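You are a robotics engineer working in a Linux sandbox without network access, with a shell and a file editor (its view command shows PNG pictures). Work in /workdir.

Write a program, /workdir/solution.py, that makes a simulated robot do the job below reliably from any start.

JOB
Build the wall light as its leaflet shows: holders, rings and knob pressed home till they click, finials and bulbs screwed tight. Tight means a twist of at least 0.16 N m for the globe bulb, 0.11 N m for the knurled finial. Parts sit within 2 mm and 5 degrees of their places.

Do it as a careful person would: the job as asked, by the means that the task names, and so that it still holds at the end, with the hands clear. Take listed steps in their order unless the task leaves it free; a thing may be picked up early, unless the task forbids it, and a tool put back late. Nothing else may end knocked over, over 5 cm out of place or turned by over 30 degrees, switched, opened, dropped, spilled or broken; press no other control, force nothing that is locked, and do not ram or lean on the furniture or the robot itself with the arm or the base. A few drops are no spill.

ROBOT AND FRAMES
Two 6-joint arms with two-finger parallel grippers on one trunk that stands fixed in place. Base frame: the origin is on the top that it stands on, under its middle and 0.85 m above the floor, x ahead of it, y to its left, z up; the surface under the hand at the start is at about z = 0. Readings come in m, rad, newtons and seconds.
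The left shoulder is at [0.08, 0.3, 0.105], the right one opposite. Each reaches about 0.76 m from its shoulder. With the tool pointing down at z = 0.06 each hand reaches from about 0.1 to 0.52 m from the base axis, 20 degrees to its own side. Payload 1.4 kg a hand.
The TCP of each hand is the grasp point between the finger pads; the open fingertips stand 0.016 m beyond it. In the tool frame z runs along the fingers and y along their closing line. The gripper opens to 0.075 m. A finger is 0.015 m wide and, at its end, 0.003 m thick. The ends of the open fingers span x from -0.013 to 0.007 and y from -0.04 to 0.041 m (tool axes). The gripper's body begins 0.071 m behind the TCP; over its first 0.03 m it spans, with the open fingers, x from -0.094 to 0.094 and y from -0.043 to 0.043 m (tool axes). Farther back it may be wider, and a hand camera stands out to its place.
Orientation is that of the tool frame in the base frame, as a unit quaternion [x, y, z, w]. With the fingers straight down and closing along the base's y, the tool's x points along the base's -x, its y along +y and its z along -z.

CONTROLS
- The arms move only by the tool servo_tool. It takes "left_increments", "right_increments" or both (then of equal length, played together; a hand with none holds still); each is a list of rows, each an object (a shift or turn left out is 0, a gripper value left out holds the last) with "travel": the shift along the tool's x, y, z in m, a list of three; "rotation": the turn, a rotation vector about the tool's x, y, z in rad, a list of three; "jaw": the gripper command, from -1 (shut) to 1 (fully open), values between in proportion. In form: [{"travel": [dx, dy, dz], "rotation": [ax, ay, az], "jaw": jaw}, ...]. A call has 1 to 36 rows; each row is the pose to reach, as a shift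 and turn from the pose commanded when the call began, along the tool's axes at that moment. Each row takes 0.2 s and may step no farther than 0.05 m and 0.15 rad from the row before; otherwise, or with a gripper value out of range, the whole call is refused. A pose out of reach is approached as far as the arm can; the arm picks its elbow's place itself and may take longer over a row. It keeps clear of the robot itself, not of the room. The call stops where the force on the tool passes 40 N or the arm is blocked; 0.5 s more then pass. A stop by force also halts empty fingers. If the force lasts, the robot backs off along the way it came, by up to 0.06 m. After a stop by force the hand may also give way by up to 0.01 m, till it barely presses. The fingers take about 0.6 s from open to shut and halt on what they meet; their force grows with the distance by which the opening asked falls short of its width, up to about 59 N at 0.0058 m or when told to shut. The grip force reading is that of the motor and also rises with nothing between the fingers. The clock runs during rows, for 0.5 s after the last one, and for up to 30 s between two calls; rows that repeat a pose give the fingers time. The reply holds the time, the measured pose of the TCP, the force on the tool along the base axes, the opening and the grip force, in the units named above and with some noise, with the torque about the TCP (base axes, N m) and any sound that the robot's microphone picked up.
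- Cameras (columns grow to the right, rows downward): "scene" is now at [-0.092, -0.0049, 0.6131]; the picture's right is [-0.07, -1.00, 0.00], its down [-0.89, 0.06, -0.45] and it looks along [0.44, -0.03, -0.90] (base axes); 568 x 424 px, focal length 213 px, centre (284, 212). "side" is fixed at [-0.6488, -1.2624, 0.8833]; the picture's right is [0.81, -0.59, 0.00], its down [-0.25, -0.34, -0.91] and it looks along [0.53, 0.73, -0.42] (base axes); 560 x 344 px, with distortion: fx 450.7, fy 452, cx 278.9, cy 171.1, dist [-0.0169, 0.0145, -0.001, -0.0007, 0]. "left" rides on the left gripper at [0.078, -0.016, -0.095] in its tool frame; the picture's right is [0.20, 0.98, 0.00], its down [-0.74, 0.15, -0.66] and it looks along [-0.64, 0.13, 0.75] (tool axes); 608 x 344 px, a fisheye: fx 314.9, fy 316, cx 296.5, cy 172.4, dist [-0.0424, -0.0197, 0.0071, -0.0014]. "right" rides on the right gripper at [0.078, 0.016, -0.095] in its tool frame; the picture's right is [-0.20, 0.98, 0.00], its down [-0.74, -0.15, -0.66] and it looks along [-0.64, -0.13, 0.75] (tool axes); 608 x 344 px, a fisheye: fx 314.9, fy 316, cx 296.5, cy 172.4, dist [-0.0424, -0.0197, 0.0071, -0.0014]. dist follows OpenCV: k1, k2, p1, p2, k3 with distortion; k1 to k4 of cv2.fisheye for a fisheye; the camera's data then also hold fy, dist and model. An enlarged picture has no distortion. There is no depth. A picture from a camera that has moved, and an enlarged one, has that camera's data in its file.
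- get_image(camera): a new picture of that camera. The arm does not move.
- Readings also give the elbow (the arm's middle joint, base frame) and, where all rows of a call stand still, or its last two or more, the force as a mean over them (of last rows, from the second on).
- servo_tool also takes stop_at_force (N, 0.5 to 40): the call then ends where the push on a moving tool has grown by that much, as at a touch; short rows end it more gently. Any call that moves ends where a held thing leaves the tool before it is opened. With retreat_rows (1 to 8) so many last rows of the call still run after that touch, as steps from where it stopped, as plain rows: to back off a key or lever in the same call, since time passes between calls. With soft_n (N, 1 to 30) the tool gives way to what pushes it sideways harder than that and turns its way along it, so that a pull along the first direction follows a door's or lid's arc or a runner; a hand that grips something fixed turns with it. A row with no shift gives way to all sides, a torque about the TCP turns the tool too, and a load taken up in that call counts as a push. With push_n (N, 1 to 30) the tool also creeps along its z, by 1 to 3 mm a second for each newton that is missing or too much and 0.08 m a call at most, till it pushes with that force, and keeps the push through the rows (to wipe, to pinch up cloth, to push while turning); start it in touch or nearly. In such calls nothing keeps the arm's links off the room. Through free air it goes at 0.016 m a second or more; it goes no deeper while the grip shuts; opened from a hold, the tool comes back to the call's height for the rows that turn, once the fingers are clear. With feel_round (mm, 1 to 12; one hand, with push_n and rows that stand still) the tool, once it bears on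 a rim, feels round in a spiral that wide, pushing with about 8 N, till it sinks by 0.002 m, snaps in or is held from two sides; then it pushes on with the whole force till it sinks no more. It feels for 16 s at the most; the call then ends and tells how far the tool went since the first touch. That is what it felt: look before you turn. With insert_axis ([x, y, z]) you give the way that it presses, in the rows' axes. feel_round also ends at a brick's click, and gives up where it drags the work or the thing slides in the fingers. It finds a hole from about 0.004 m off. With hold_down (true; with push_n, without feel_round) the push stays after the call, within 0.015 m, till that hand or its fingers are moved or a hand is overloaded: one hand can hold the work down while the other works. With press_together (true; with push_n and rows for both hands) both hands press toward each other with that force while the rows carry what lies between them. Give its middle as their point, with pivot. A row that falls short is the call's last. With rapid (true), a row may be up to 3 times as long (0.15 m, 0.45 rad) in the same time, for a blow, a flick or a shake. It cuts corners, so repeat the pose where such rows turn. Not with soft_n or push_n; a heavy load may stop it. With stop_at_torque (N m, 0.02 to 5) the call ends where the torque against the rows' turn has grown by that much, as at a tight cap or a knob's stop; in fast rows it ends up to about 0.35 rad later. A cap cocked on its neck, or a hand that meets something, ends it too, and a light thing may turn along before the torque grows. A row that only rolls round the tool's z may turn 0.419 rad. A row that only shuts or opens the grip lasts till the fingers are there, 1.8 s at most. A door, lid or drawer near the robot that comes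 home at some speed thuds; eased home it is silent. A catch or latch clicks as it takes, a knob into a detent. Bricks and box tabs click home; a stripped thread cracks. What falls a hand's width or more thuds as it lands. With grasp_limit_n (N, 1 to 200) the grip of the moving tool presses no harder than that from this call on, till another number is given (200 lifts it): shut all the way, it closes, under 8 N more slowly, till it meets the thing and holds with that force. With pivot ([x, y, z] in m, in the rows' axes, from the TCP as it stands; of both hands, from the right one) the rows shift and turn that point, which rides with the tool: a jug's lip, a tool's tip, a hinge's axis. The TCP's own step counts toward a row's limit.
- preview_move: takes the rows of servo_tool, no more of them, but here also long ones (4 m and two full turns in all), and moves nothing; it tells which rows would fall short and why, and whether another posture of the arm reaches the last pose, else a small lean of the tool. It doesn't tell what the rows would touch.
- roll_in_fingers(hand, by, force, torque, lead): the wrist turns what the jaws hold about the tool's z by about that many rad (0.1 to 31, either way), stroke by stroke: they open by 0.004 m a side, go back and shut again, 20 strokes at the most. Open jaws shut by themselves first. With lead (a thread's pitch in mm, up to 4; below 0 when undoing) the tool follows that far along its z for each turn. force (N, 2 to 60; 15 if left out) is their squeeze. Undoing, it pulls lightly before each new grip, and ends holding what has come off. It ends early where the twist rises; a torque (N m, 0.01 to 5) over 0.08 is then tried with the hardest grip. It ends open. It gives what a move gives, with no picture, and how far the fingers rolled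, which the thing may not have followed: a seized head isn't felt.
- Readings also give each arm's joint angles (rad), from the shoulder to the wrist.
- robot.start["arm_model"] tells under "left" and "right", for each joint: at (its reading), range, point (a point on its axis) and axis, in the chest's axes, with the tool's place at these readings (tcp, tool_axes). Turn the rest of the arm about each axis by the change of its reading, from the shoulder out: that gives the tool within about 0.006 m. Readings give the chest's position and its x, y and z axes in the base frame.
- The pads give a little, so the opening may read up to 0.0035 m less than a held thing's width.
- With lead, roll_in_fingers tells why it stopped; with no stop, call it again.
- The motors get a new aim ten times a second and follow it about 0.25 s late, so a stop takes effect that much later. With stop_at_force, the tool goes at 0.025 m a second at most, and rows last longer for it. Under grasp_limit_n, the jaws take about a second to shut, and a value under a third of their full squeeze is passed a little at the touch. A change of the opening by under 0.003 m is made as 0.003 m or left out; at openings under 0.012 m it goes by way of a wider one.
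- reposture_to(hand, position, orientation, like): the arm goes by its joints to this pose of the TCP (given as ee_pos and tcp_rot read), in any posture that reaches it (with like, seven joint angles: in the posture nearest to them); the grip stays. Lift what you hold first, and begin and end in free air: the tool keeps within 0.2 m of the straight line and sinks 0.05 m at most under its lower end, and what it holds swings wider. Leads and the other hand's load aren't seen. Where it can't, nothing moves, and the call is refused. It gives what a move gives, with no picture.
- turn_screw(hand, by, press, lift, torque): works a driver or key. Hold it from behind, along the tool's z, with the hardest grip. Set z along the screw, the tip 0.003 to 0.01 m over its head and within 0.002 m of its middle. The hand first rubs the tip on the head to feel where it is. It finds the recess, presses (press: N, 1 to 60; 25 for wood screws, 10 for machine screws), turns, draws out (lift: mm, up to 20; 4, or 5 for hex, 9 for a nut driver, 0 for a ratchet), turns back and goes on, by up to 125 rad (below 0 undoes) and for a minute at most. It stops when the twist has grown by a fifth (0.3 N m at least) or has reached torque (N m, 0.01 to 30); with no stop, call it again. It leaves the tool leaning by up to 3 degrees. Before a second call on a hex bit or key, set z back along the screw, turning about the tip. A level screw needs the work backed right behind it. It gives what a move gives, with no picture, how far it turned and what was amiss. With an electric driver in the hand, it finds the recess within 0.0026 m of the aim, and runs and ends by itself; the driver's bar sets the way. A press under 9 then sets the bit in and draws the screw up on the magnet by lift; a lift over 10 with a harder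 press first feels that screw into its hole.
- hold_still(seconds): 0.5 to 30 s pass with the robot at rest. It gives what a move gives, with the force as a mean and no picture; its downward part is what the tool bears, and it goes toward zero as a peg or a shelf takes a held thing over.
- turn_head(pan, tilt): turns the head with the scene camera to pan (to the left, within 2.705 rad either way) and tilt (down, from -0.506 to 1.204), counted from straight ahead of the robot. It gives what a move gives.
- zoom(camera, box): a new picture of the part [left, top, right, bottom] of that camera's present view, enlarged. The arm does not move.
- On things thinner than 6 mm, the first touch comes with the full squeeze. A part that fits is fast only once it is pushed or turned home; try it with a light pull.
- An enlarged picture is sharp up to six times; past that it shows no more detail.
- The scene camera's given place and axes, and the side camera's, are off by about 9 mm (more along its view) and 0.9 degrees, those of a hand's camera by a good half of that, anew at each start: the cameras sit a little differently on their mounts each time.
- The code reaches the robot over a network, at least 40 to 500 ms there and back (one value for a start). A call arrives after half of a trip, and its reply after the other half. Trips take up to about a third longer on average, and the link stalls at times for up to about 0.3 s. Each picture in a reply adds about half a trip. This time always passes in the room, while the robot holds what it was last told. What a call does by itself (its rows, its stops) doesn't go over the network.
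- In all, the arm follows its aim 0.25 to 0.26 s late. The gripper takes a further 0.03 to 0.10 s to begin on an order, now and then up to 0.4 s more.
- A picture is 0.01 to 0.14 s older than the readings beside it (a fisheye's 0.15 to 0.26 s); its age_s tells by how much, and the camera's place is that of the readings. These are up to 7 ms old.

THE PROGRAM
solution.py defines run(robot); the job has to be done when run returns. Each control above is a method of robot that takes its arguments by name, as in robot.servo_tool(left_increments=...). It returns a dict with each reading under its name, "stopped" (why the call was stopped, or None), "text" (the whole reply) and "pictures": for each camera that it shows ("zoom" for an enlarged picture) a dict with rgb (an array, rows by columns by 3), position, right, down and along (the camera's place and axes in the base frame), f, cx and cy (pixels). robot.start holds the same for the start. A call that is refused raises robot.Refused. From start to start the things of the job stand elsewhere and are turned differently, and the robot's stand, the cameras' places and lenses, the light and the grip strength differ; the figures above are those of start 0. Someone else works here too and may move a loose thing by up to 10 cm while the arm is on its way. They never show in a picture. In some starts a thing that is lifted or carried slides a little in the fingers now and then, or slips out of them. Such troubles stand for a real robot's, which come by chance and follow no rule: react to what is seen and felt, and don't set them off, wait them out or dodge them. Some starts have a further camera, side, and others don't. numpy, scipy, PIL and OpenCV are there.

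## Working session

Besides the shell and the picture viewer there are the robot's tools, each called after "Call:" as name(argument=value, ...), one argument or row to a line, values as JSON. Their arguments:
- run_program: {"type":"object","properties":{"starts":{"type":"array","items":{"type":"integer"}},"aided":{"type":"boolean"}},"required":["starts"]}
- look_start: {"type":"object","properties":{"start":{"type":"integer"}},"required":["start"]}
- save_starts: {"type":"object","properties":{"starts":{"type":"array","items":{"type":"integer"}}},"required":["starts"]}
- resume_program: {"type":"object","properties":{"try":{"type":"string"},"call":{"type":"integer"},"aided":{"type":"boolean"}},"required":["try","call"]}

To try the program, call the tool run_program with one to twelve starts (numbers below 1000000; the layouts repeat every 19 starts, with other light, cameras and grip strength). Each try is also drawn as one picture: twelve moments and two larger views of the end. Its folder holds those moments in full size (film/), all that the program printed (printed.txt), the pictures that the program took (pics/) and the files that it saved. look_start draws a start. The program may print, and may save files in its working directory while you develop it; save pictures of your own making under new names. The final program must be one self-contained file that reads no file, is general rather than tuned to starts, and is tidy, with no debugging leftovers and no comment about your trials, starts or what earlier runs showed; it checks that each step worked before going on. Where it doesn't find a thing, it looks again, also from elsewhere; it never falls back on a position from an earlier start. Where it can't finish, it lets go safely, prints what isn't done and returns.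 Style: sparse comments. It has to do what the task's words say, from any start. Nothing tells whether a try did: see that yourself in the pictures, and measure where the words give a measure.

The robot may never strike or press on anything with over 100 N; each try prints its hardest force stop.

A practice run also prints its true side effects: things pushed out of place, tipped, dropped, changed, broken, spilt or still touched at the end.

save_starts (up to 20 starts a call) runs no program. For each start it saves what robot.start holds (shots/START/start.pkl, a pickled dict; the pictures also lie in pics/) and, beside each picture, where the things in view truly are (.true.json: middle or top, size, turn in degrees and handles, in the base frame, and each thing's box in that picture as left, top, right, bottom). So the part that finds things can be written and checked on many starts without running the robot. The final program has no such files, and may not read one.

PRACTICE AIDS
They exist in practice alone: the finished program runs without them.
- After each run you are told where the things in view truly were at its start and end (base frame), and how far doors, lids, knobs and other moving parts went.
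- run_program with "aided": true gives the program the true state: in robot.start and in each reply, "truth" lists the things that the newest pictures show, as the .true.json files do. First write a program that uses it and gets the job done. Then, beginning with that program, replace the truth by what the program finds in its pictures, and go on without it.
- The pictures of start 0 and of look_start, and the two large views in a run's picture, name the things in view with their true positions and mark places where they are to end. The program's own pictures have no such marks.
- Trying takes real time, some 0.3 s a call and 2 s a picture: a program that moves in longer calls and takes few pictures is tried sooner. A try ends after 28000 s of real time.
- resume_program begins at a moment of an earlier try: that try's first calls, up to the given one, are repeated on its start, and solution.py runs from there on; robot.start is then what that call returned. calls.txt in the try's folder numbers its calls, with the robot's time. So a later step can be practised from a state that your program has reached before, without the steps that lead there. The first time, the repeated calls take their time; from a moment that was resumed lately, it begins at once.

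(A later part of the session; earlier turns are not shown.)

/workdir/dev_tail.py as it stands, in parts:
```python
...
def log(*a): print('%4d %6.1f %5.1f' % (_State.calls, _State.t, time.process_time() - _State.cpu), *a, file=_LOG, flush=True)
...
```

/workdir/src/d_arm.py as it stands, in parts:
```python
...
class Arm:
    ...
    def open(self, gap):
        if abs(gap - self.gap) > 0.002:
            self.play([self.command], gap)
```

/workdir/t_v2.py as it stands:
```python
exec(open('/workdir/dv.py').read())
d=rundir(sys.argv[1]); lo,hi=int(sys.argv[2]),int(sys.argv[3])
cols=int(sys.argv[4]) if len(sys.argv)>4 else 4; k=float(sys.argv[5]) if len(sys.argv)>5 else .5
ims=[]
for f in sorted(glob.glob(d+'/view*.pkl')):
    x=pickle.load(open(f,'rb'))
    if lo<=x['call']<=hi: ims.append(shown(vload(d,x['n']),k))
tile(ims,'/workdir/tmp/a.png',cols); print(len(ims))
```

```bash
cd /workdir && cat src/c_parts.py | sed -n 1,175p
```

```text
# ------------------------------------------------------------------- parts

MM = 0.001
SEATS, STUDS, SHAFT = [(x, 0.013) for x in (-0.08, 0.0, 0.08)], [(x, 0.013) for x in (-0.04, 0.04)], (0.0, -0.033)
TRAY_FLOOR, SLAB_TOP, SEAT_FLOOR, SEAT_TOP, SHAFT_TOP = 0.005, 0.02, 0.0225, 0.032, 0.0345
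BOX_TOP, PLATE_TOP, STUD_TOP, HOLDER_TOP = 0.041, 0.044, 0.053, 0.0728


def mm(*v):
    return np.array(v, float) * MM


def board_shape(covered=False):
    s = Shape().block(mm(-135, -50, 4), mm(135, 50, 18)).block(mm(-133, -48, 2), mm(133, 48, 20))
    for e in (-75, -45, -15, 15, 45, 75):
        out, up = 0.002 * math.cos(e * RAD), 0.002 * math.sin(e * RAD)
        s.oblong(0.133 + out, 0.048 + out, (0.018 if e > 0 else 0.004) + up, -GREEN, trim=0.006,
                 between=((e - 15) * RAD, (e + 15) * RAD))
    s.circle(0.0138, 0.0218, GREEN, SHAFT).oblong(0.116, 0.024, 0.0204, BLUE, 0.013)
    if covered:
        return s.block(mm(-116, -11, 0), mm(116, 37, 41))
    s.oblong(0.116, 0.024, BOX_TOP, BLUE, 0.013).oblong(0.113, 0.021, BOX_TOP, -BLUE, 0.013)
    for y in (-9.5, 35.5):
        s.block(mm(-116, y - 1.5, 0), mm(116, y + 1.5, 41))
    for x in (-114.5, 114.5):
        s.block(mm(x - 1.5, -11, 0), mm(x + 1.5, 37, 41))
    for at in SEATS:
        s.circle(0.016, SEAT_TOP, -GREY, at).circle(0.0132, SEAT_TOP, GREY, at).tube(0.0132, 0.016, 0, SEAT_TOP, at)
        s.circle(0.0078, SEAT_FLOOR, WARM, at, 32).circle(0.0051, SEAT_FLOOR, -WARM, at, 24)
    return s


def finger_shape(gap):
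    s = Shape()
    for k in (-1, 1):
        p = lambda x, y, z: (x * MM, k * (y * MM + gap / 2), z * MM)
        s.line(p(6, 2.94, 12.8), p(5.9, 7.63, -13.2), -k * EY, -GREY, 0.0011)
        s.line(p(5.9, 7.63, -13.2), p(5.9, 19.2, -40.8), -k * EY, -GREY, 0.0011)
        s.line(p(6, -0.28, 12.8), p(4.7, 2.16, -40.8), k * EY, -GREY, 0.0013, k * EY)
        s.line(p(5, -0.28, 13.8), p(-7.3, -0.41, 10.9), k * EY, -GREY, 0.0011, -k * EY)
        s.line(p(-7.3, -0.41, 10.9), p(-49.5, 2.42, -30.8), k * EY, -GREY, 0.002, -k * EY)
        s.line(p(6, 0.2, 13.8), p(6, 2.4, 13.8), -EZ, -GREY, 0.0003)
    return s


def finger_hulls(gap):
    """The corners of convex pieces that cover the fingers."""
    levels = [(15, -9, -1.2, 3.8), (-13, -33, -0.2, 8.6), (-60, -80, 1.5, 29)]
    return [np.array([(x * MM, k * (y * MM + gap / 2), z * MM) for z, back, inner, outer in levels[i:i + 2]
                      for x in (back, 6.5) for y in (inner, outer)]) for i in (0, 1) for k in (-1, 1)]


class Kind:
    """A round part: z runs up its axis from its foot and drums (r, low, high) bound it. It is taken at the height
    grip, where it is width wide, with the fingertips one of the depths beyond that."""

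    def __init__(self, name, count, tint, shape, drums, grip, width, depths, bore=0.0, lies=(), squeeze=30):
        self.name, self.count, self.tint, self.squeeze, self.lies = name, count, tint, squeeze, lies
        self.shape = self.outside = shape
        self.drums, self.depths, (self.grip, self.width, self.bore) = mm(*drums), mm(*depths), mm(grip, width, bore)
        self.radius, self.height = self.drums[:, 0].max(), self.drums[:, 2].max()
        self.middle = self.grip if name in ('bulb', 'finial') else self.height / 2
        around = np.array([heading(a) for a in np.arange(16) * math.pi / 8])
        self.rim = np.concatenate([r * around + EZ * z for r, low, high in self.drums for z in (low, high)])
        self.flesh = ((self.radius + self.bore) / 2 * around + EZ * self.height * 0.7 if bore else
                      np.concatenate([0.4 * r * around[::4] + EZ * (low + s * (high - low))
                                      for r, low, high in self.drums for s in (0.3, 0.7) if r > 0.5 * self.radius]))

    def resting(self, xy, floor, tilt=0.0, yaw=0.0):
        """Its pose on a floor, with its middle over xy."""
        T = along_axis(heading(yaw) * math.sin(tilt) + EZ * math.cos(tilt), (*xy, 0)) @ shift(z=-self.middle)
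        return shift(z=floor - apply(T, self.rim)[:, 2].min()) @ T

    def centre(self, T):
        return apply(T, EZ * self.middle)

    def span(self, hold):
        """How wide it is between the fingers, where it is at hold in the tool's frame."""
        return self.height if abs(hold[1, 2]) > 0.9 else self.width

    def spread(self, T, side, up, turn, tilt):
        """Twists for a shift, a turn about the vertical and a tilt, all about its middle."""
        return adjoint(inv(T) @ pose(p=self.centre(T))) * vec(side, side, up, tilt, tilt, turn)


def bulb_shape(cue):
    a = np.linspace(-1.03, math.pi / 2, 12)
    s = Shape().outline(mm((8.7, 18.9), (12.3, 29.4)), cue).outline(np.c_[0.024 * np.cos(a), 0.05 + 0.024 * np.sin(a)], cue)
    s.circle(0.0087, 0.0189, ANY, n=30, side=1).outline(mm((0, 0), (4.4, 0), (8.25, 2.15), (8.25, 18)), ANY, step=0.002)
    return s.ball(0.0238, 0.05).tube(0, 0.0082, 0.0025, 0.03)


def plate_shape():
    s = Shape().oblong(0.12, 0.028, 0.016, ANY).block(mm(-120, -28, 0), mm(120, 28, 16))
    for x in (-0.08, 0, 0.08):
        s.circle(0.0131, 0.016, ANY, (x, 0), 60)
    return s.circle(0.0032, 0.016, ANY, (-0.04, 0), 16).circle(0.0032, 0.016, ANY, (0.04, 0), 16)


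HOLDER = Kind('holder', 3, 'white', Shape().outline(mm((0, 0), (10.8, 0), (12.5, 1.7), (12.5, 50.6), (0, 50.6)), BLUE)
              .circle(0.0088, 0.0497, -BLUE, n=36, face=1).tube(0, 0.0125, 0.0017, 0.0497),
              [(12.5, 0, 50.6)], 38, 25, (10, 7, 4), lies=(90,))
FINIAL = Kind('finial', 2, 'shiny', Shape().outline(mm((0, 0), (6.9, 0), (6.9, 10), (4.9, 10), (4.9, 19.2), (8.85, 19.6),
                                                       (8.85, 30), (6.7, 32), (0, 32)), WARM, step=0.0008)
              .circle(0.00885, 0.03, ANY, n=40, side=1).tube(0, 0.0069, 0, 0.01).tube(0, 0.0049, 0, 0.032)
              .tube(0, 0.0088, 0.02, 0.03), [(7, 0, 10), (5, 10, 19), (9, 19, 32)], 25, 17.7, (6, 4, 2.5), lies=(84,))
ROSETTE = Kind('rosette', 3, 'shiny', Shape().outline(mm((0, 0), (21.95, 0), (21.95, 8.7), (19.1, 11.9), (0, 11.9)), WARM)
               .circle(0.02195, 0.0087, ANY, n=80, side=1).circle(0.0131, 0.0119, ANY, n=60, face=1)
               .tube(0.0131, 0.02195, 0, 0.0087), [(22, 0, 12)], 5.5, 44, (3.5, 2, 0.5), bore=13.1)
SHADE = Kind('shade', 3, 'amber', Shape().outline(mm((0, 0), (25, 0), (29, 13.2), (0, 13.2)), ORANGE)
             .circle(0.0132, 0, -ORANGE, n=60, side=-1).circle(0.0132, 0.002, -ORANGE, n=60, side=1),
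             [(26.2, 0, 5), (27.7, 5, 10), (29, 10, 14)], 12, 58, (8, 6, 4), bore=13.2, squeeze=14)
RING = Kind('ring', 3, 'black', Shape().outline(mm((0, 0), (16.85, 0), (16.85, 15.8), (0, 15.8)), -GREY)
            .circle(0.0128, 0.0158, ANY, n=60, face=1).circle(0.01685, 0.0158, ANY, n=70, side=1)
            .tube(0.0128, 0.01685, 0, 0.0158), [(17, 0, 16)], 11, 33.7, (4.5, 3, 1.5), bore=12.8)
BULB = Kind('bulb', 3, 'white', bulb_shape(BLUE), [(8, 0, 17), (11, 17, 28), (18, 29, 66), (22.5, 41.5, 58.5), (24, 49, 51),
                                                   (9, 60, 73)], 50, 48, (13, 9, 6), lies=(71, 90), squeeze=18)
KNOB = Kind('knob', 1, 'black', Shape().outline(mm((0, 0), (10.9, 0), (10.9, 16.7), (9.8, 18), (0, 18)), -GREY, step=0.0008)
            .circle(0.0109, 0.0167, ANY, n=50, side=1).tube(0, 0.0108, 0, 0.0167), [(11, 0, 18)], 11, 21.8, (6, 4, 2),
            lies=(90,))
PLATE = Kind('plate', 1, None, plate_shape(), [(28, 0, 16)], 10, 56, (6, 4), squeeze=35)
CUP = Shape().circle(0.0118, 0.0153, GREY, n=60, side=1).circle(0.0089, 0.0153, -GREY, n=50).tube(0.0089, 0.0118, 0, 0.0153)
SHADE.outside = Shape().outline(mm((25, 0), (29, 13.2), (0, 13.2)), ORANGE).tube(0.0132, 0.025, 0, 0.002).tube(0.025, 0.026, 0, 0.012)
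BULB.outside = bulb_shape(ANY)
HOLDER.flesh = np.array([0.011 * heading(a) + EZ * z for a in range(6) for z in (0.012, 0.025, 0.038)])
PLATE.rim = mm(*[(x, y, z) for x in range(-120, 121, 15) for y in (-28, 28) for z in (0, 16)])
ROUND_KINDS = SHADE, BULB, RING, ROSETTE, HOLDER, FINIAL, KNOB
BOARD = board_shape()
SHEET = Shape().block(mm(-120, -28, 12.7), mm(120, 28, 16.3), [(mm(x, 0), 0.0122) for x in (-80, 0, 80)])
MOUTHS = functools.reduce(lambda s, at: s.circle(0.0088, HOLDER_TOP, -BLUE, at, 60).circle(0.0125, HOLDER_TOP, ANY, at, 60),
                          SEATS, Shape())
# tilts in degrees, and into how many directions each is tried
TUMBLES = (0, 1), (22, 6), (45, 10), (68, 14), (90, 16), (112, 14), (135, 10), (158, 6), (180, 1)
# half sizes and posts (x, y, radius, height) of the tray with the pegs and the tray with the cups
TRAYS = [(mm(125, 135), mm((29, -40, 2, 9), (29, 40, 2, 9))), (mm(125, 125), mm(*[(79, y, 12, 16) for y in (-84, 0, 84)]))]


def share(view, tint, points):
    uv = view.project(points)
    ij = uv[view.usable(uv)].round().astype(int)
    return view.tint(tint)[ij[:, 1], ij[:, 0]].mean() if len(ij) else 0.0


def silhouette(view, kind, T):
    return cv2.convexHull(view.project(apply(T, kind.rim)).clip(-4000, 4000).astype(np.int32))


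def colour_score(view, kind, T):
    """Is the part's colour there, and does it end where the part does?"""
    if not kind.tint:
        return 1.0
    centre = kind.centre(T)
    sight = unit(centre - view.T[:3, 3])
    flat = apply(T, kind.rim) - centre
    flat -= np.outer(flat @ sight, sight)
    ways = apply(along_axis(sight, 0), [heading(a) for a in np.arange(24) * math.pi / 12])
    halo = centre + ways * ((ways @ flat.T).max(1) + 0.004)[:, None]
    inside, outside = share(view, kind.tint, apply(T, kind.flesh)), share(view, kind.tint, halo)
    return min(1, 0.2 + 1.3 * inside) * min(1, 1.25 - outside)


def slide(view, shape, T, reach):
    """The best edge score of a shape near T, and the picture shift that gives it."""
    trace = Trace(view, shape, inv(view.T) @ T, clip=False)
    pick = np.linspace(0, len(trace.uv) - 1, 70).astype(int)
    ways = np.round(np.arctan2(trace.normal[pick, 1], trace.normal[pick, 0]) / (math.pi / 8)).astype(int) % 16
    n = int(reach / 2) + 1
    total = np.zeros((2 * n + 1, 2 * n + 1), np.int32)
    for (u, v), way, cue in zip(((trace.uv[pick] + 1) / 2).astype(int) - n, ways, trace.cues[pick]):
        patch = view.response(cue, 2)[way, max(v, 0):max(0, v + 2 * n + 1), max(u, 0):max(0, u + 2 * n + 1)]
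        total[max(-v, 0):max(-v, 0) + patch.shape[0], max(-u, 0):max(-u, 0) + patch.shape[1]] += patch
    v, u = np.unravel_index(cv2.blur(total, (2, 2)).argmax(), total.shape)
    return total[v, u] / (255 * len(pick)), 2 * vec(u - n - 0.5, v - n - 0.5)
```

```bash
cd /workdir && cat > t_p38.py <<'E'
import re,sys
run=sys.argv[1]
for s in sys.argv[2:]:
    L=open(f'runs/{int(run):03d}_start{s}/log.txt').read().splitlines()
    i=[k for k,l in enumerate(L) if 'plan plate' in l][0]
    print(s,L[i][18:90]); cur=[]
    for l in L[i:]:
        t=l[18:]
        nums=lambda x:[float(v) for v in re.findall(r'-?\d+\.?\d*',x)]
        if 'held plate' in l and not cur:
            n=nums(l.split('held plate')[1]); cur.append('piv%+4.0f'%n[5] if len(n)>5 else 'piv ?')
        if 'hover' in l: n=nums(l.split('hover')[1]); cur.append('hov(%.1f %.1f %.0f)'%(n[0],n[1],n[5]))
        if 'wiggle' in l:
            n=nums(l.split('wiggle')[1])
            if n[1]<n[0] : cur.append('%.0f:%.1f(%.1f %.1f)'%(n[1],n[4],n[2],n[3]) if n[4]>n[1]+3 or n[1]>20 else '%.0f:ok'%n[1])
        if 'RESULT' in l: print('  ',l.split()[0],l.split('RESULT')[1],' '.join(cur)); cur=[]
E
python3 t_p38.py 38 56 61 55
```

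```text
56 plan plate left direct cost 0.71 [409.12 595.21  13.67] lean 6 0.39 0.06
   301  0.7 35 False piv  -4 hov(0.4 0.1 1) 26:32.6(1.0 0.2) 26:31.3(1.0 0.3)
   322  1.2 35 False piv -27 hov(-0.1 0.0 0) 26:32.4(1.3 0.3) 26:31.7(1.3 1.4)
   340  0.35 35 False piv -16 hov(-0.8 -0.1 -1) 26:32.8(0.9 0.4) 26:32.2(1.0 0.3)
   359  0.7 35 False piv -12 hov(0.3 -0.1 -1) 26:26.8(-0.5 0.3) 17:ok 7:14.9(-0.3 0.8) 7:14.9(-0.3 0.7) 7:14.9(-0.3 0.9)
   377  1.2 35 False piv  +4 hov(-0.1 -0.4 -1) 26:31.9(1.0 0.3) 26:30.2(0.8 1.0)
   397  0.35 35 False piv -37 hov(-0.3 -0.3 -2) 26:26.8(-0.3 -0.1) 17:ok 7:15.6(0.3 -0.0) 7:15.6(0.2 0.1) 7:15.2(0.2 0.4)
   417  0.7 60 False piv +13 hov(-0.4 -0.2 6) 26:25.9(-0.8 0.1) 17:ok 7:15.4(-0.0 -0.2) 7:15.0(-0.1 -0.0) 7:14.9(0.1 0.1)
   435  1.2 60 False piv -10 hov(-0.3 -0.2 -2) 26:32.9(0.9 0.4) 26:32.9(0.8 1.0)
   456  0.35 60 False piv  -5 hov(-0.5 -0.1 -1) 26:25.9(-0.3 0.3) 17:ok 7:14.8(0.7 0.1) 7:14.6(0.7 0.1) 7:14.4(0.7 0.1)
   478  0.7 60 False piv -18 hov(-0.1 -0.0 -0) 26:26.6(0.6 0.4) 17:ok 7:14.3(0.6 0.9) 7:14.2(0.8 0.4) 7:13.3(0.6 0.5)
   500  1.2 60 False piv -15 hov(-0.1 -0.4 0) 26:27.4(0.5 0.3) 17:ok 7:15.2(0.7 0.5) 7:14.7(0.7 0.6) 7:14.8(0.7 0.7)
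   517  0.35 60 False piv  -2 hov(-0.1 0.2 -1) 26:32.8(1.2 0.3) 26:32.4(1.3 0.8)
61 plan plate left direct cost 0.88 [399.38 605.98  13.54] lean 0 0.69 0.06
   254  0.7 35 False piv  -2 hov(-0.2 -0.2 1) 26:27.0(-0.4 -0.3) 17:ok 7:14.6(-0.7 -0.2) 7:14.7(-0.6 -0.1) 7:14.5(-0.5 0.1)
   275  1.2 35 False piv +16 hov(-0.2 -0.0 4) 26:25.7(-0.9 0.2) 17:ok 7:14.8(0.1 0.3) 7:14.5(0.0 0.3) 7:14.4(0.0 0.5)
   297  0.35 35 False piv  +6 hov(-0.3 -0.2 -0) 26:27.0(0.8 0.3) 17:ok 7:14.9(0.4 0.4) 7:14.8(0.3 0.0) 7:14.2(0.3 0.3)
   317  0.7 35 True piv  +5 hov(-0.3 -0.1 -0) 26:31.2(0.4 0.1) 26:26.6(-0.6 0.8) 17:ok 7:14.9(0.1 0.7) 7:14.8(0.1 0.6) 7:ok -3:1.4(0.4 -0.3)
   339  1.2 35 True piv  +6 hov(0.0 0.2 0) 26:27.7(0.7 0.5) 17:ok 7:14.0(0.7 0.5) 7:13.9(0.8 0.5) 7:ok -3:0.6(0.8 0.2)
   365  0.35 35 False piv  +7 hov(0.5 -0.2 -3) 26:27.4(0.2 -0.4) 17:ok 7:14.8(0.3 -0.2) 7:14.7(0.3 -0.2) 7:14.7(0.4 0.7)
   383  0.7 60 False piv  +8 hov(-0.4 -0.1 3) 26:27.3(-0.2 -0.2) 17:ok 7:15.2(-0.0 0.3) 7:15.0(0.1 0.3) 7:15.1(-0.0 0.5)
   404  1.2 60 False piv  +1 hov(-0.5 -0.1 -2) 26:26.3(0.1 -0.7) 17:ok 7:14.2(0.8 0.6) 7:14.2(0.8 0.2) 7:14.3(0.8 0.7)
   424  0.35 60 True piv  +6 hov(0.1 -0.2 1) 26:27.6(-0.1 0.0) 17:ok 7:14.2(0.6 0.2) 7:14.2(0.6 0.2) 7:ok -3:1.0(-0.1 0.4)
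   444  0.7 60 True piv  +2 hov(-0.1 0.3 -1) 26:25.9(-0.9 1.0) 17:ok 7:ok -3:1.3(-0.1 0.8)
   466  1.2 60 True piv  +2 hov(0.2 0.3 -3) 26:26.4(0.5 -0.0) 17:ok 7:ok -3:1.5(-0.1 0.1)
   492  0.35 60 False piv  +4 hov(0.2 0.4 -2) 26:26.5(0.3 -0.1) 17:ok 7:14.4(1.0 0.6) 7:14.3(1.0 0.6) 7:14.3(0.8 0.6)
55 plan plate left direct cost 1.01 [403.52 390.57  14.51] lean 0 0.68 0.07
   280  0.7 35 True piv  -4 hov(0.5 0.1 4) 26:25.2(-0.6 0.5) 17:ok 7:ok -3:2.1(0.8 -0.2) -3:1.3(0.4 -0.0)
   302  1.2 35 True piv  +4 hov(-0.1 -0.0 -0) 26:27.8(0.1 -0.4) 17:ok 7:ok -3:2.1(-0.0 -0.0) -3:1.7(0.5 -0.4)
   325  0.35 35 False piv  +9 hov(0.1 -0.2 1) 26:27.1(0.2 -0.2) 17:ok 7:15.4(0.5 -0.3) 7:15.0(0.5 -0.2) 7:15.1(0.8 0.1)
   346  0.7 35 True piv  +1 hov(0.3 -0.1 -0) 26:33.5(0.7 -0.6) 26:25.1(-0.5 0.2) 17:ok 7:ok -3:2.2(-0.3 -0.2) -3:1.9(-0.1 -0.1)
   372  1.2 35 True piv  -1 hov(-0.5 -0.1 -1) 26:29.2(0.7 -0.8) 17:ok 7:10.5(0.7 -0.6) -3:2.9(0.3 0.2) -3:2.1(0.5 0.1) -3:1.8(0.8 -0.2)
   393  0.35 35 False piv  +8 hov(-0.1 -0.3 2) 26:28.7(0.5 -0.3) 17:ok 7:15.6(0.4 -1.0) 7:15.2(0.3 -0.3) 7:15.4(0.4 -0.3)
   414  0.7 60 True piv  +7 hov(0.0 -0.4 -5) 26:24.1(-1.6 1.0) 17:ok 7:ok -3:1.9(-0.3 0.9)
   438  1.2 60 False piv  -4 hov(-0.0 -0.3 -5) 26:27.6(0.5 -1.2) 17:ok 7:16.4(0.8 -1.2) 7:16.1(0.8 -1.1) 7:ok -3:2.3(1.0 -0.9) -3:2.0(1.0 -1.0) -3:2.0(1.2 -0.8)
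   458  0.35 60 True piv  +2 hov(0.3 0.4 1) 26:26.5(-0.1 -0.3) 17:ok 7:ok -3:2.0(0.9 -0.1)
   483  0.7 60 False piv  +3 hov(0.5 0.2 -0) 26:27.3(-0.2 0.4) 17:ok 7:10.5(-0.2 -0.3) -3:3.4(-0.1 -0.2) -3:2.5(0.2 0.0) -3:2.3(0.7 0.3)
   500  1.2 60 True piv  +3 hov(-0.3 -0.3 0) 26:26.1(-0.5 0.1) 17:ok 7:ok -3:2.5(0.6 -0.7) -3:2.3(0.5 -0.7) -3:2.0(0.8 -0.5)
   528  0.35 60 False piv  +4 hov(-0.2 -0.1 0) 26:29.1(0.5 -0.4) 17:21.3(0.8 -0.8) 7:15.8(0.8 -0.9) 7:15.4(0.8 -0.8) 7:10.6(0.5 -0.4) -3:2.8(0.7 -0.8) -3:2.3(0.8 -0.8) -3:2.3(0.7 -0.9)
```

```bash
cd /workdir && python3 t_p38.py 38 59 65 66; tail -15 runs/038_start65/log.txt | cut -c1-200
```

```text
59 plan plate left direct cost 0.94 [407.22 394.81  14.54] lean 0 0.61 0.07
   292  0.7 35 True piv  -3 hov(0.1 -0.2 -1) 26:27.2(1.1 -1.3) 17:ok 7:ok -3:0.5(0.6 -0.7)
   312  1.2 35 True piv +10 hov(-0.1 0.4 0) 26:25.6(-0.5 -0.8) 17:ok 7:9.9(0.7 -1.3) -3:0.7(-0.4 -0.9)
   333  0.35 35 False piv +17 hov(0.1 -0.4 -1) 26:32.5(-0.1 -0.5) 26:32.2(0.4 -0.3)
   349  0.7 35 False piv  -0 hov(0.2 0.3 1) 26:32.3(-0.1 0.6) 26:32.5(-0.4 -0.4)
   368  1.2 35 True piv  -0 hov(0.0 0.8 -0) 26:25.4(0.7 -0.7) 17:ok 7:ok -3:0.7(0.9 -0.2)
   391  0.35 35 True piv  +6 hov(-0.4 -0.2 0) 26:27.1(0.7 -0.5) 17:ok 7:ok -3:0.9(0.9 -0.9)
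   413  0.7 60 True piv  +9 hov(0.3 0.0 -2) 26:27.2(1.1 -0.2) 17:ok 7:ok -3:0.9(0.2 0.0)
   435  1.2 60 True piv  +6 hov(-0.2 0.0 1) 26:25.5(-0.4 -0.6) 17:ok 7:ok -3:1.0(-0.3 -0.2)
   458  0.35 60 True piv  +4 hov(0.0 0.1 0) 26:27.6(0.0 -0.0) 17:ok 7:ok -3:2.6(-0.2 0.1) -3:1.3(-0.2 0.2)
   481  0.7 60 True piv  +7 hov(0.8 0.4 2) 26:25.3(-0.1 0.2) 17:ok 7:ok -3:1.1(-0.4 0.3)
   501  1.2 60 True piv  +4 hov(0.4 -0.3 -1) 26:28.1(0.4 -0.0) 17:ok 7:12.5(0.7 -1.0) 7:12.6(0.7 -1.0) 7:ok -3:1.3(-0.2 0.4)
   525  0.35 60 False piv  +5 hov(-0.0 0.0 -0) 26:31.6(0.9 -0.9) 26:29.4(-0.1 -0.9)
65 plan plate left direct cost 0.96 [409.94 578.07  13.74] lean 6 0.59 0.06
   319  0.7 35 True piv  -4 hov(-0.1 0.5 -1) 26:26.6(0.5 -0.5) 17:ok 7:14.7(0.2 0.1) 7:14.6(0.5 -0.0) 7:ok -3:1.1(1.3 0.2)
   339  1.2 35 True piv  +3 hov(0.0 -0.2 2) 26:26.7(0.8 -0.3) 17:ok 7:ok -3:1.1(0.8 0.6)
   364  0.35 35 False piv  +1 hov(0.1 -0.0 1) 26:26.1(-0.4 0.2) 17:ok 7:10.7(0.8 -0.0) -3:9.2(1.0 0.3) -3:9.1(1.0 0.7) -3:9.1(1.0 0.3)
   382  0.7 35 True piv -63 hov(-0.2 0.4 -2) 26:27.0(0.4 -1.1) 17:ok 7:ok -3:1.4(0.7 0.3)
   401  1.2 35 True piv  +1 hov(0.1 0.3 -1) 26:25.7(-0.6 -0.1) 17:ok 7:ok -3:1.1(0.7 0.3)
   423  0.35 35 True piv  +2 hov(0.4 0.2 -3) 26:26.4(-0.1 0.3) 17:ok 7:ok -3:1.2(1.4 0.6)
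   445  0.7 60 True piv  +3 hov(-0.2 -0.1 -1) 26:25.8(-0.6 0.5) 17:ok 7:ok -3:1.2(0.7 1.3)
   473  1.2 60 False piv  +1 hov(0.2 0.3 1) 26:26.9(0.9 -0.1) 17:ok 7:12.7(2.2 -0.3) 7:12.5(2.1 -0.4) 7:11.6(1.8 -0.4) -3:8.9(1.6 -0.1) -3:8.9(1.6 0.2) -3:8.9(1.5 0.2)
   492  0.35 60 True piv -61 hov(0.3 0.2 -2) 26:27.1(1.1 -0.3) 17:ok 7:ok -3:1.5(1.0 0.7)
   516  0.7 60 False piv  +2 hov(0.2 -0.4 2) 26:27.0(0.6 0.4) 17:ok 7:13.3(1.7 0.2) 7:12.2(1.6 -0.2) 7:11.5(1.6 -0.1) -3:9.1(1.5 0.2) -3:9.1(1.4 0.1) -3:9.2(1.3 1.0)
   534  1.2 60 True piv -50 hov(-0.3 0.4 -1) 26:27.0(0.9 -0.8) 17:ok 7:ok -3:1.4(0.5 0.1)
   554  0.35 60 True piv  +1 hov(0.2 -0.2 2) 26:25.7(-0.8 0.1) 17:ok 7:ok -3:1.3(0.5 0.3)
66 plan plate left direct cost 0.57 [411.18 484.07  13.21] lean 0 0.35 0.06
   251  0.7 35 False piv  -5 hov(-0.3 0.1 2) 26:26.2(-0.2 0.2) 17:ok 7:14.0(0.4 0.4) 7:13.9(0.3 0.5) 7:14.0(0.3 0.4)
   270  1.2 35 False piv  +4 hov(-0.3 0.0 -0) 26:26.9(-0.2 0.1) 17:ok 7:11.2(0.8 0.3) -3:8.1(0.6 0.4) -3:8.1(0.5 0.4) -3:8.2(0.5 0.1)
   290  0.35 35 True piv -50 hov(-0.3 -0.3 -2) 26:25.9(-0.0 -0.3) 17:ok 7:ok -3:1.0(0.7 0.0)
   309  0.7 35 True piv  +6 hov(-0.1 -0.3 -1) 26:26.3(-0.2 0.3) 17:ok 7:ok -3:0.5(0.1 0.6)
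   332  1.2 35 True piv  +8 hov(-0.0 -0.3 -4) 26:27.4(0.1 -0.6) 17:ok 7:13.0(1.4 -0.5) 7:12.1(1.2 -0.5) 7:ok -3:0.7(0.0 -0.2)
   352  0.35 35 True piv  +3 hov(-0.3 0.3 -2) 26:27.3(0.2 -0.1) 17:ok 7:ok -3:0.9(0.5 -0.1)
   372  0.7 60 True piv  +3 hov(0.1 -0.4 -3) 26:26.4(-0.0 0.8) 17:ok 7:ok -3:1.1(0.0 0.6)
   391  1.2 60 True piv  +3 hov(0.0 0.1 -0) 26:25.9(-0.9 -0.0) 17:ok 7:ok -3:1.1(0.1 0.1)
   413  0.35 60 True piv  +3 hov(-0.2 0.4 2) 26:25.8(-0.6 0.5) 17:ok 7:ok -3:1.0(-0.3 -0.0)
   434  0.7 60 True piv  +6 hov(0.6 -0.3 2) 26:27.0(0.3 0.2) 17:ok 7:ok -3:1.5(0.8 -0.1)
   457  1.2 60 False piv  +2 hov(-0.2 -0.1 -4) 26:26.1(0.1 -0.4) 17:ok 7:11.4(0.3 -0.0) -3:8.8(0.7 -0.2) -3:8.8(0.7 -0.3) -3:8.9(0.5 -0.3)
   475  0.35 60 True piv -53 hov(-0.0 0.0 -1) 26:26.6(0.5 -0.0) 17:ok 7:ok -3:1.1(0.6 -0.8)
 536 1458.4 250.6 wiggle [ 1.42 33.4 ] [ 0.5  -0.11 33.24] [ 0.3 -1.1 -2.7]
 541 1466.1 252.0 held plate 0.94 [-0.28  0.02  5.01  0.89  0.45 -0.56] 0.93 [-0.67  0.09  5.34 -1.07 -0.5  -0.19]
 543 1469.2 253.2 held plate 0.94 [-0.01  0.09  0.2   0.71 -2.22  0.89] 0.93 [ 0.    0.1   0.23  0.53 -2.51  0.94]
 544 1469.2 253.6 board 0.8 169 [ 0.12  0.42 -0.33 -0.11 -0.53 -2.25]
 546 1473.6 254.6 held plate 0.93 [-0.1  -0.05 -0.02 -0.8   1.52 -0.72] 0.93 [-0.1  -0.05 -0.02 -0.82  1.54 -0.72]
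 547 1473.6 254.8 board 0.83 205 [-0.21 -0.26 -0.45  0.22 -0.87  1.62]
 548 1477.3 254.8 hover [ 0.19 -0.23 33.76  1.01  0.38  1.95]
 550 1487.7 254.9 wiggle [32.4 26.4] [-0.84  0.1  25.69] [ 1.6 -0.6 -0.6]
 551 1494.3 254.9 wiggle [26.4 16.6] [-0.14 -0.06 17.07] [ 1.6 -1.1  1. ]
 552 1500.4 254.9 wiggle [16.6  6.8] [ 0.39 -0.1   7.59] [ 0.1 -0.8  1.1]
 553 1506.5 255.0 wiggle [ 6.8 -3. ] [0.52 0.35 1.34] [ 0.7 -1.1  3.3]
 554 1507.8 255.0 RESULT 0.35 60 True
 555 1507.8 256.1 held plate 0.70 [ 0.19 -0.04 -0.05 -1.38  3.15  0.09] 0.70 [ 0.18 -0.05 -0.06 -1.3   3.33  0.07]
 556 1516.3 256.2 wiggle [ 1.82 33.4 ] [-0.02  0.33 33.34] [-1.  -0.6 -2.7]
 558 1520.1 256.7 end
```

```bash
cd /workdir && python3 t_v2.py 38:56 349 350 2 1.0
```

```text
2
```

View /workdir/tmp/a.png

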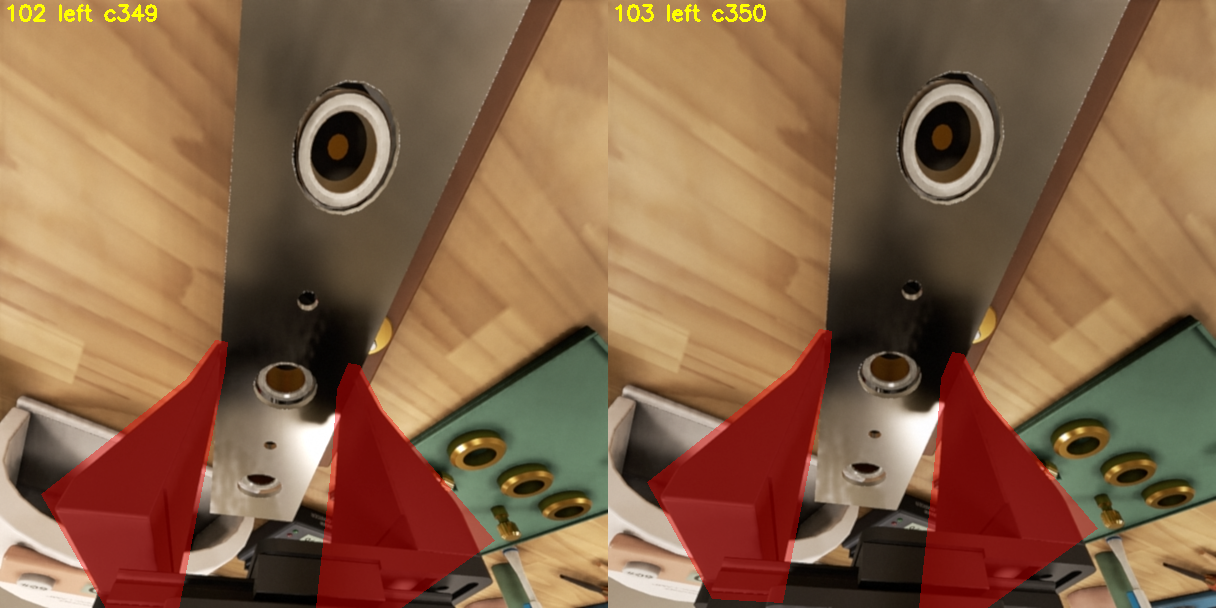

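```bash
cd /workdir
cp -r src tmp/src_bak6; cat sub.py; grep -n "pressing" src/*.py; grep -n "def jacobian" -A6 src/a_geom.py; sed -n 1,60p src/g_survey.py
```

```text
def sub(f,a,b):
    f='/workdir/src/'+{'a':'a_geom','b':'b_vision','c':'c_parts','d':'d_arm','e':'e_space','f':'f_bench','g':'g_survey','h':'h_handler','i':'i_job'}[f]+'.py' if len(f)==1 else f
    s=open(f).read(); assert s.count(a)==1,(f,s.count(a),a); open(f,'w').write(s.replace(a,b))
src/d_arm.py:215:            path.append(path[-1] + self.pressing(want, push))
src/d_arm.py:220:    def pressing(self, q, force):
src/h_handler.py:49:    return q + arm.pressing(q, 28) if kind in (HOLDER, RING, KNOB) and T[2, 3] > SLAB_TOP else q
174:    def jacobian(self, q):
175-        """Shift of the TCP and turn of the tool, in the base's axes, for each joint."""
176-        points, axes, T = self.axes(q)
177-        return np.c_[np.cross(axes, T[:3, 3] - points), axes].T
178-
179-    def weight(self, q):
180-        """Roughly the torque of gravity on each joint."""


# ------------------------------------------------------------------ survey

class Surveyor:
    """Gets the arms about, learns their errors and finds the parts."""

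    def __init__(self, robot):
        self.robot = robot
        self.arms = [Arm(robot, name) for name in ('left', 'right')]
        self.bench = Bench(robot, self.arms)
        self.rng, self.busy = np.random.default_rng(0), self.arms[0]

    def travel(self, arm, goal, margin=0.02, gap=None, rest=1, then=()):
        """Takes the arm round what is in its way; False where there is no way, or none onward to the postures then."""
        space, opening = self.bench.space(arm, [arm.held]), max(arm.opening, gap or 0)
        for least in (margin, margin / 2, 0.003):
            path = route(arm, space, goal, opening, arm.load(), least)
            if path:
                close = any(guard_gap(arm, arm.chain.frames(q), opening) < Space.FAR for q in (goal, *then))
                return (not close or arm.allows([*path, *then])) and not arm.follow(path, rest=rest, gap=gap)
        return False

    def park(self, arm):
        goal = tucked(-1.6 if arm.name == 'left' else -1.3)
        if abs(arm.q - goal).max() > 0.1 and not self.travel(arm, goal, 0.03):
            raise Trouble(f'the {arm.name} arm finds no way to its rest')

    def make_room(self, arm):
        """Gives this arm its turn; the stops of the other one may have changed its commanded pose."""
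        if arm is not self.busy:
            self.park(self.busy)
            self.busy = arm
            arm.relax()

    def stand_over(self, arm, point, distance, axis=None):
        """Goes where the hand's camera sees point over the fingers: steeply, or aslant along an axis."""
        found = []
        for lean in np.arange(-20, 41, 10) * RAD:
            for yaw in np.arange(24) * math.pi / 12:
                for far in (distance, 1.3 * distance):
                    T = tool_pose(point, yaw, lean) @ pose(p=-arm.eye[:3, 3] - far * vec(-0.37, 0, 0.93))
                    q = arm.solve(T, 0.06)
                    if q is not None:
                        slant = 0 if axis is None else 3 * max(0, 0.5 - abs(T[:3, :3] @ vec(-0.37, 0, 0.93) @ axis))
                        found.append((abs(lean + 0.15) + 2 * far / distance + 0.25 * abs(q - arm.q).max() + slant, q))
        space = self.bench.space(arm)
        clear = (q for _, q in sorted(found, key=lambda f: f[0]) if space.hand_gap(arm, q, 0.075) > 0.02)
        return any(self.travel(arm, q, gap=0.075, rest=2) for q in itertools.islice(clear, 3))

    def view_from_hand(self, arm, point, radius):
        view = arm.look(point, radius)
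        self.bench.mask(view, arm)
        return view

    def calibrate(self, arm, sights=11):
        """Looks at the board from the postures that tell most about the arm's errors; False where too few looks served."""
        bench, rng = self.bench, self.rng
        self.make_room(arm)
        arm.forget()
```

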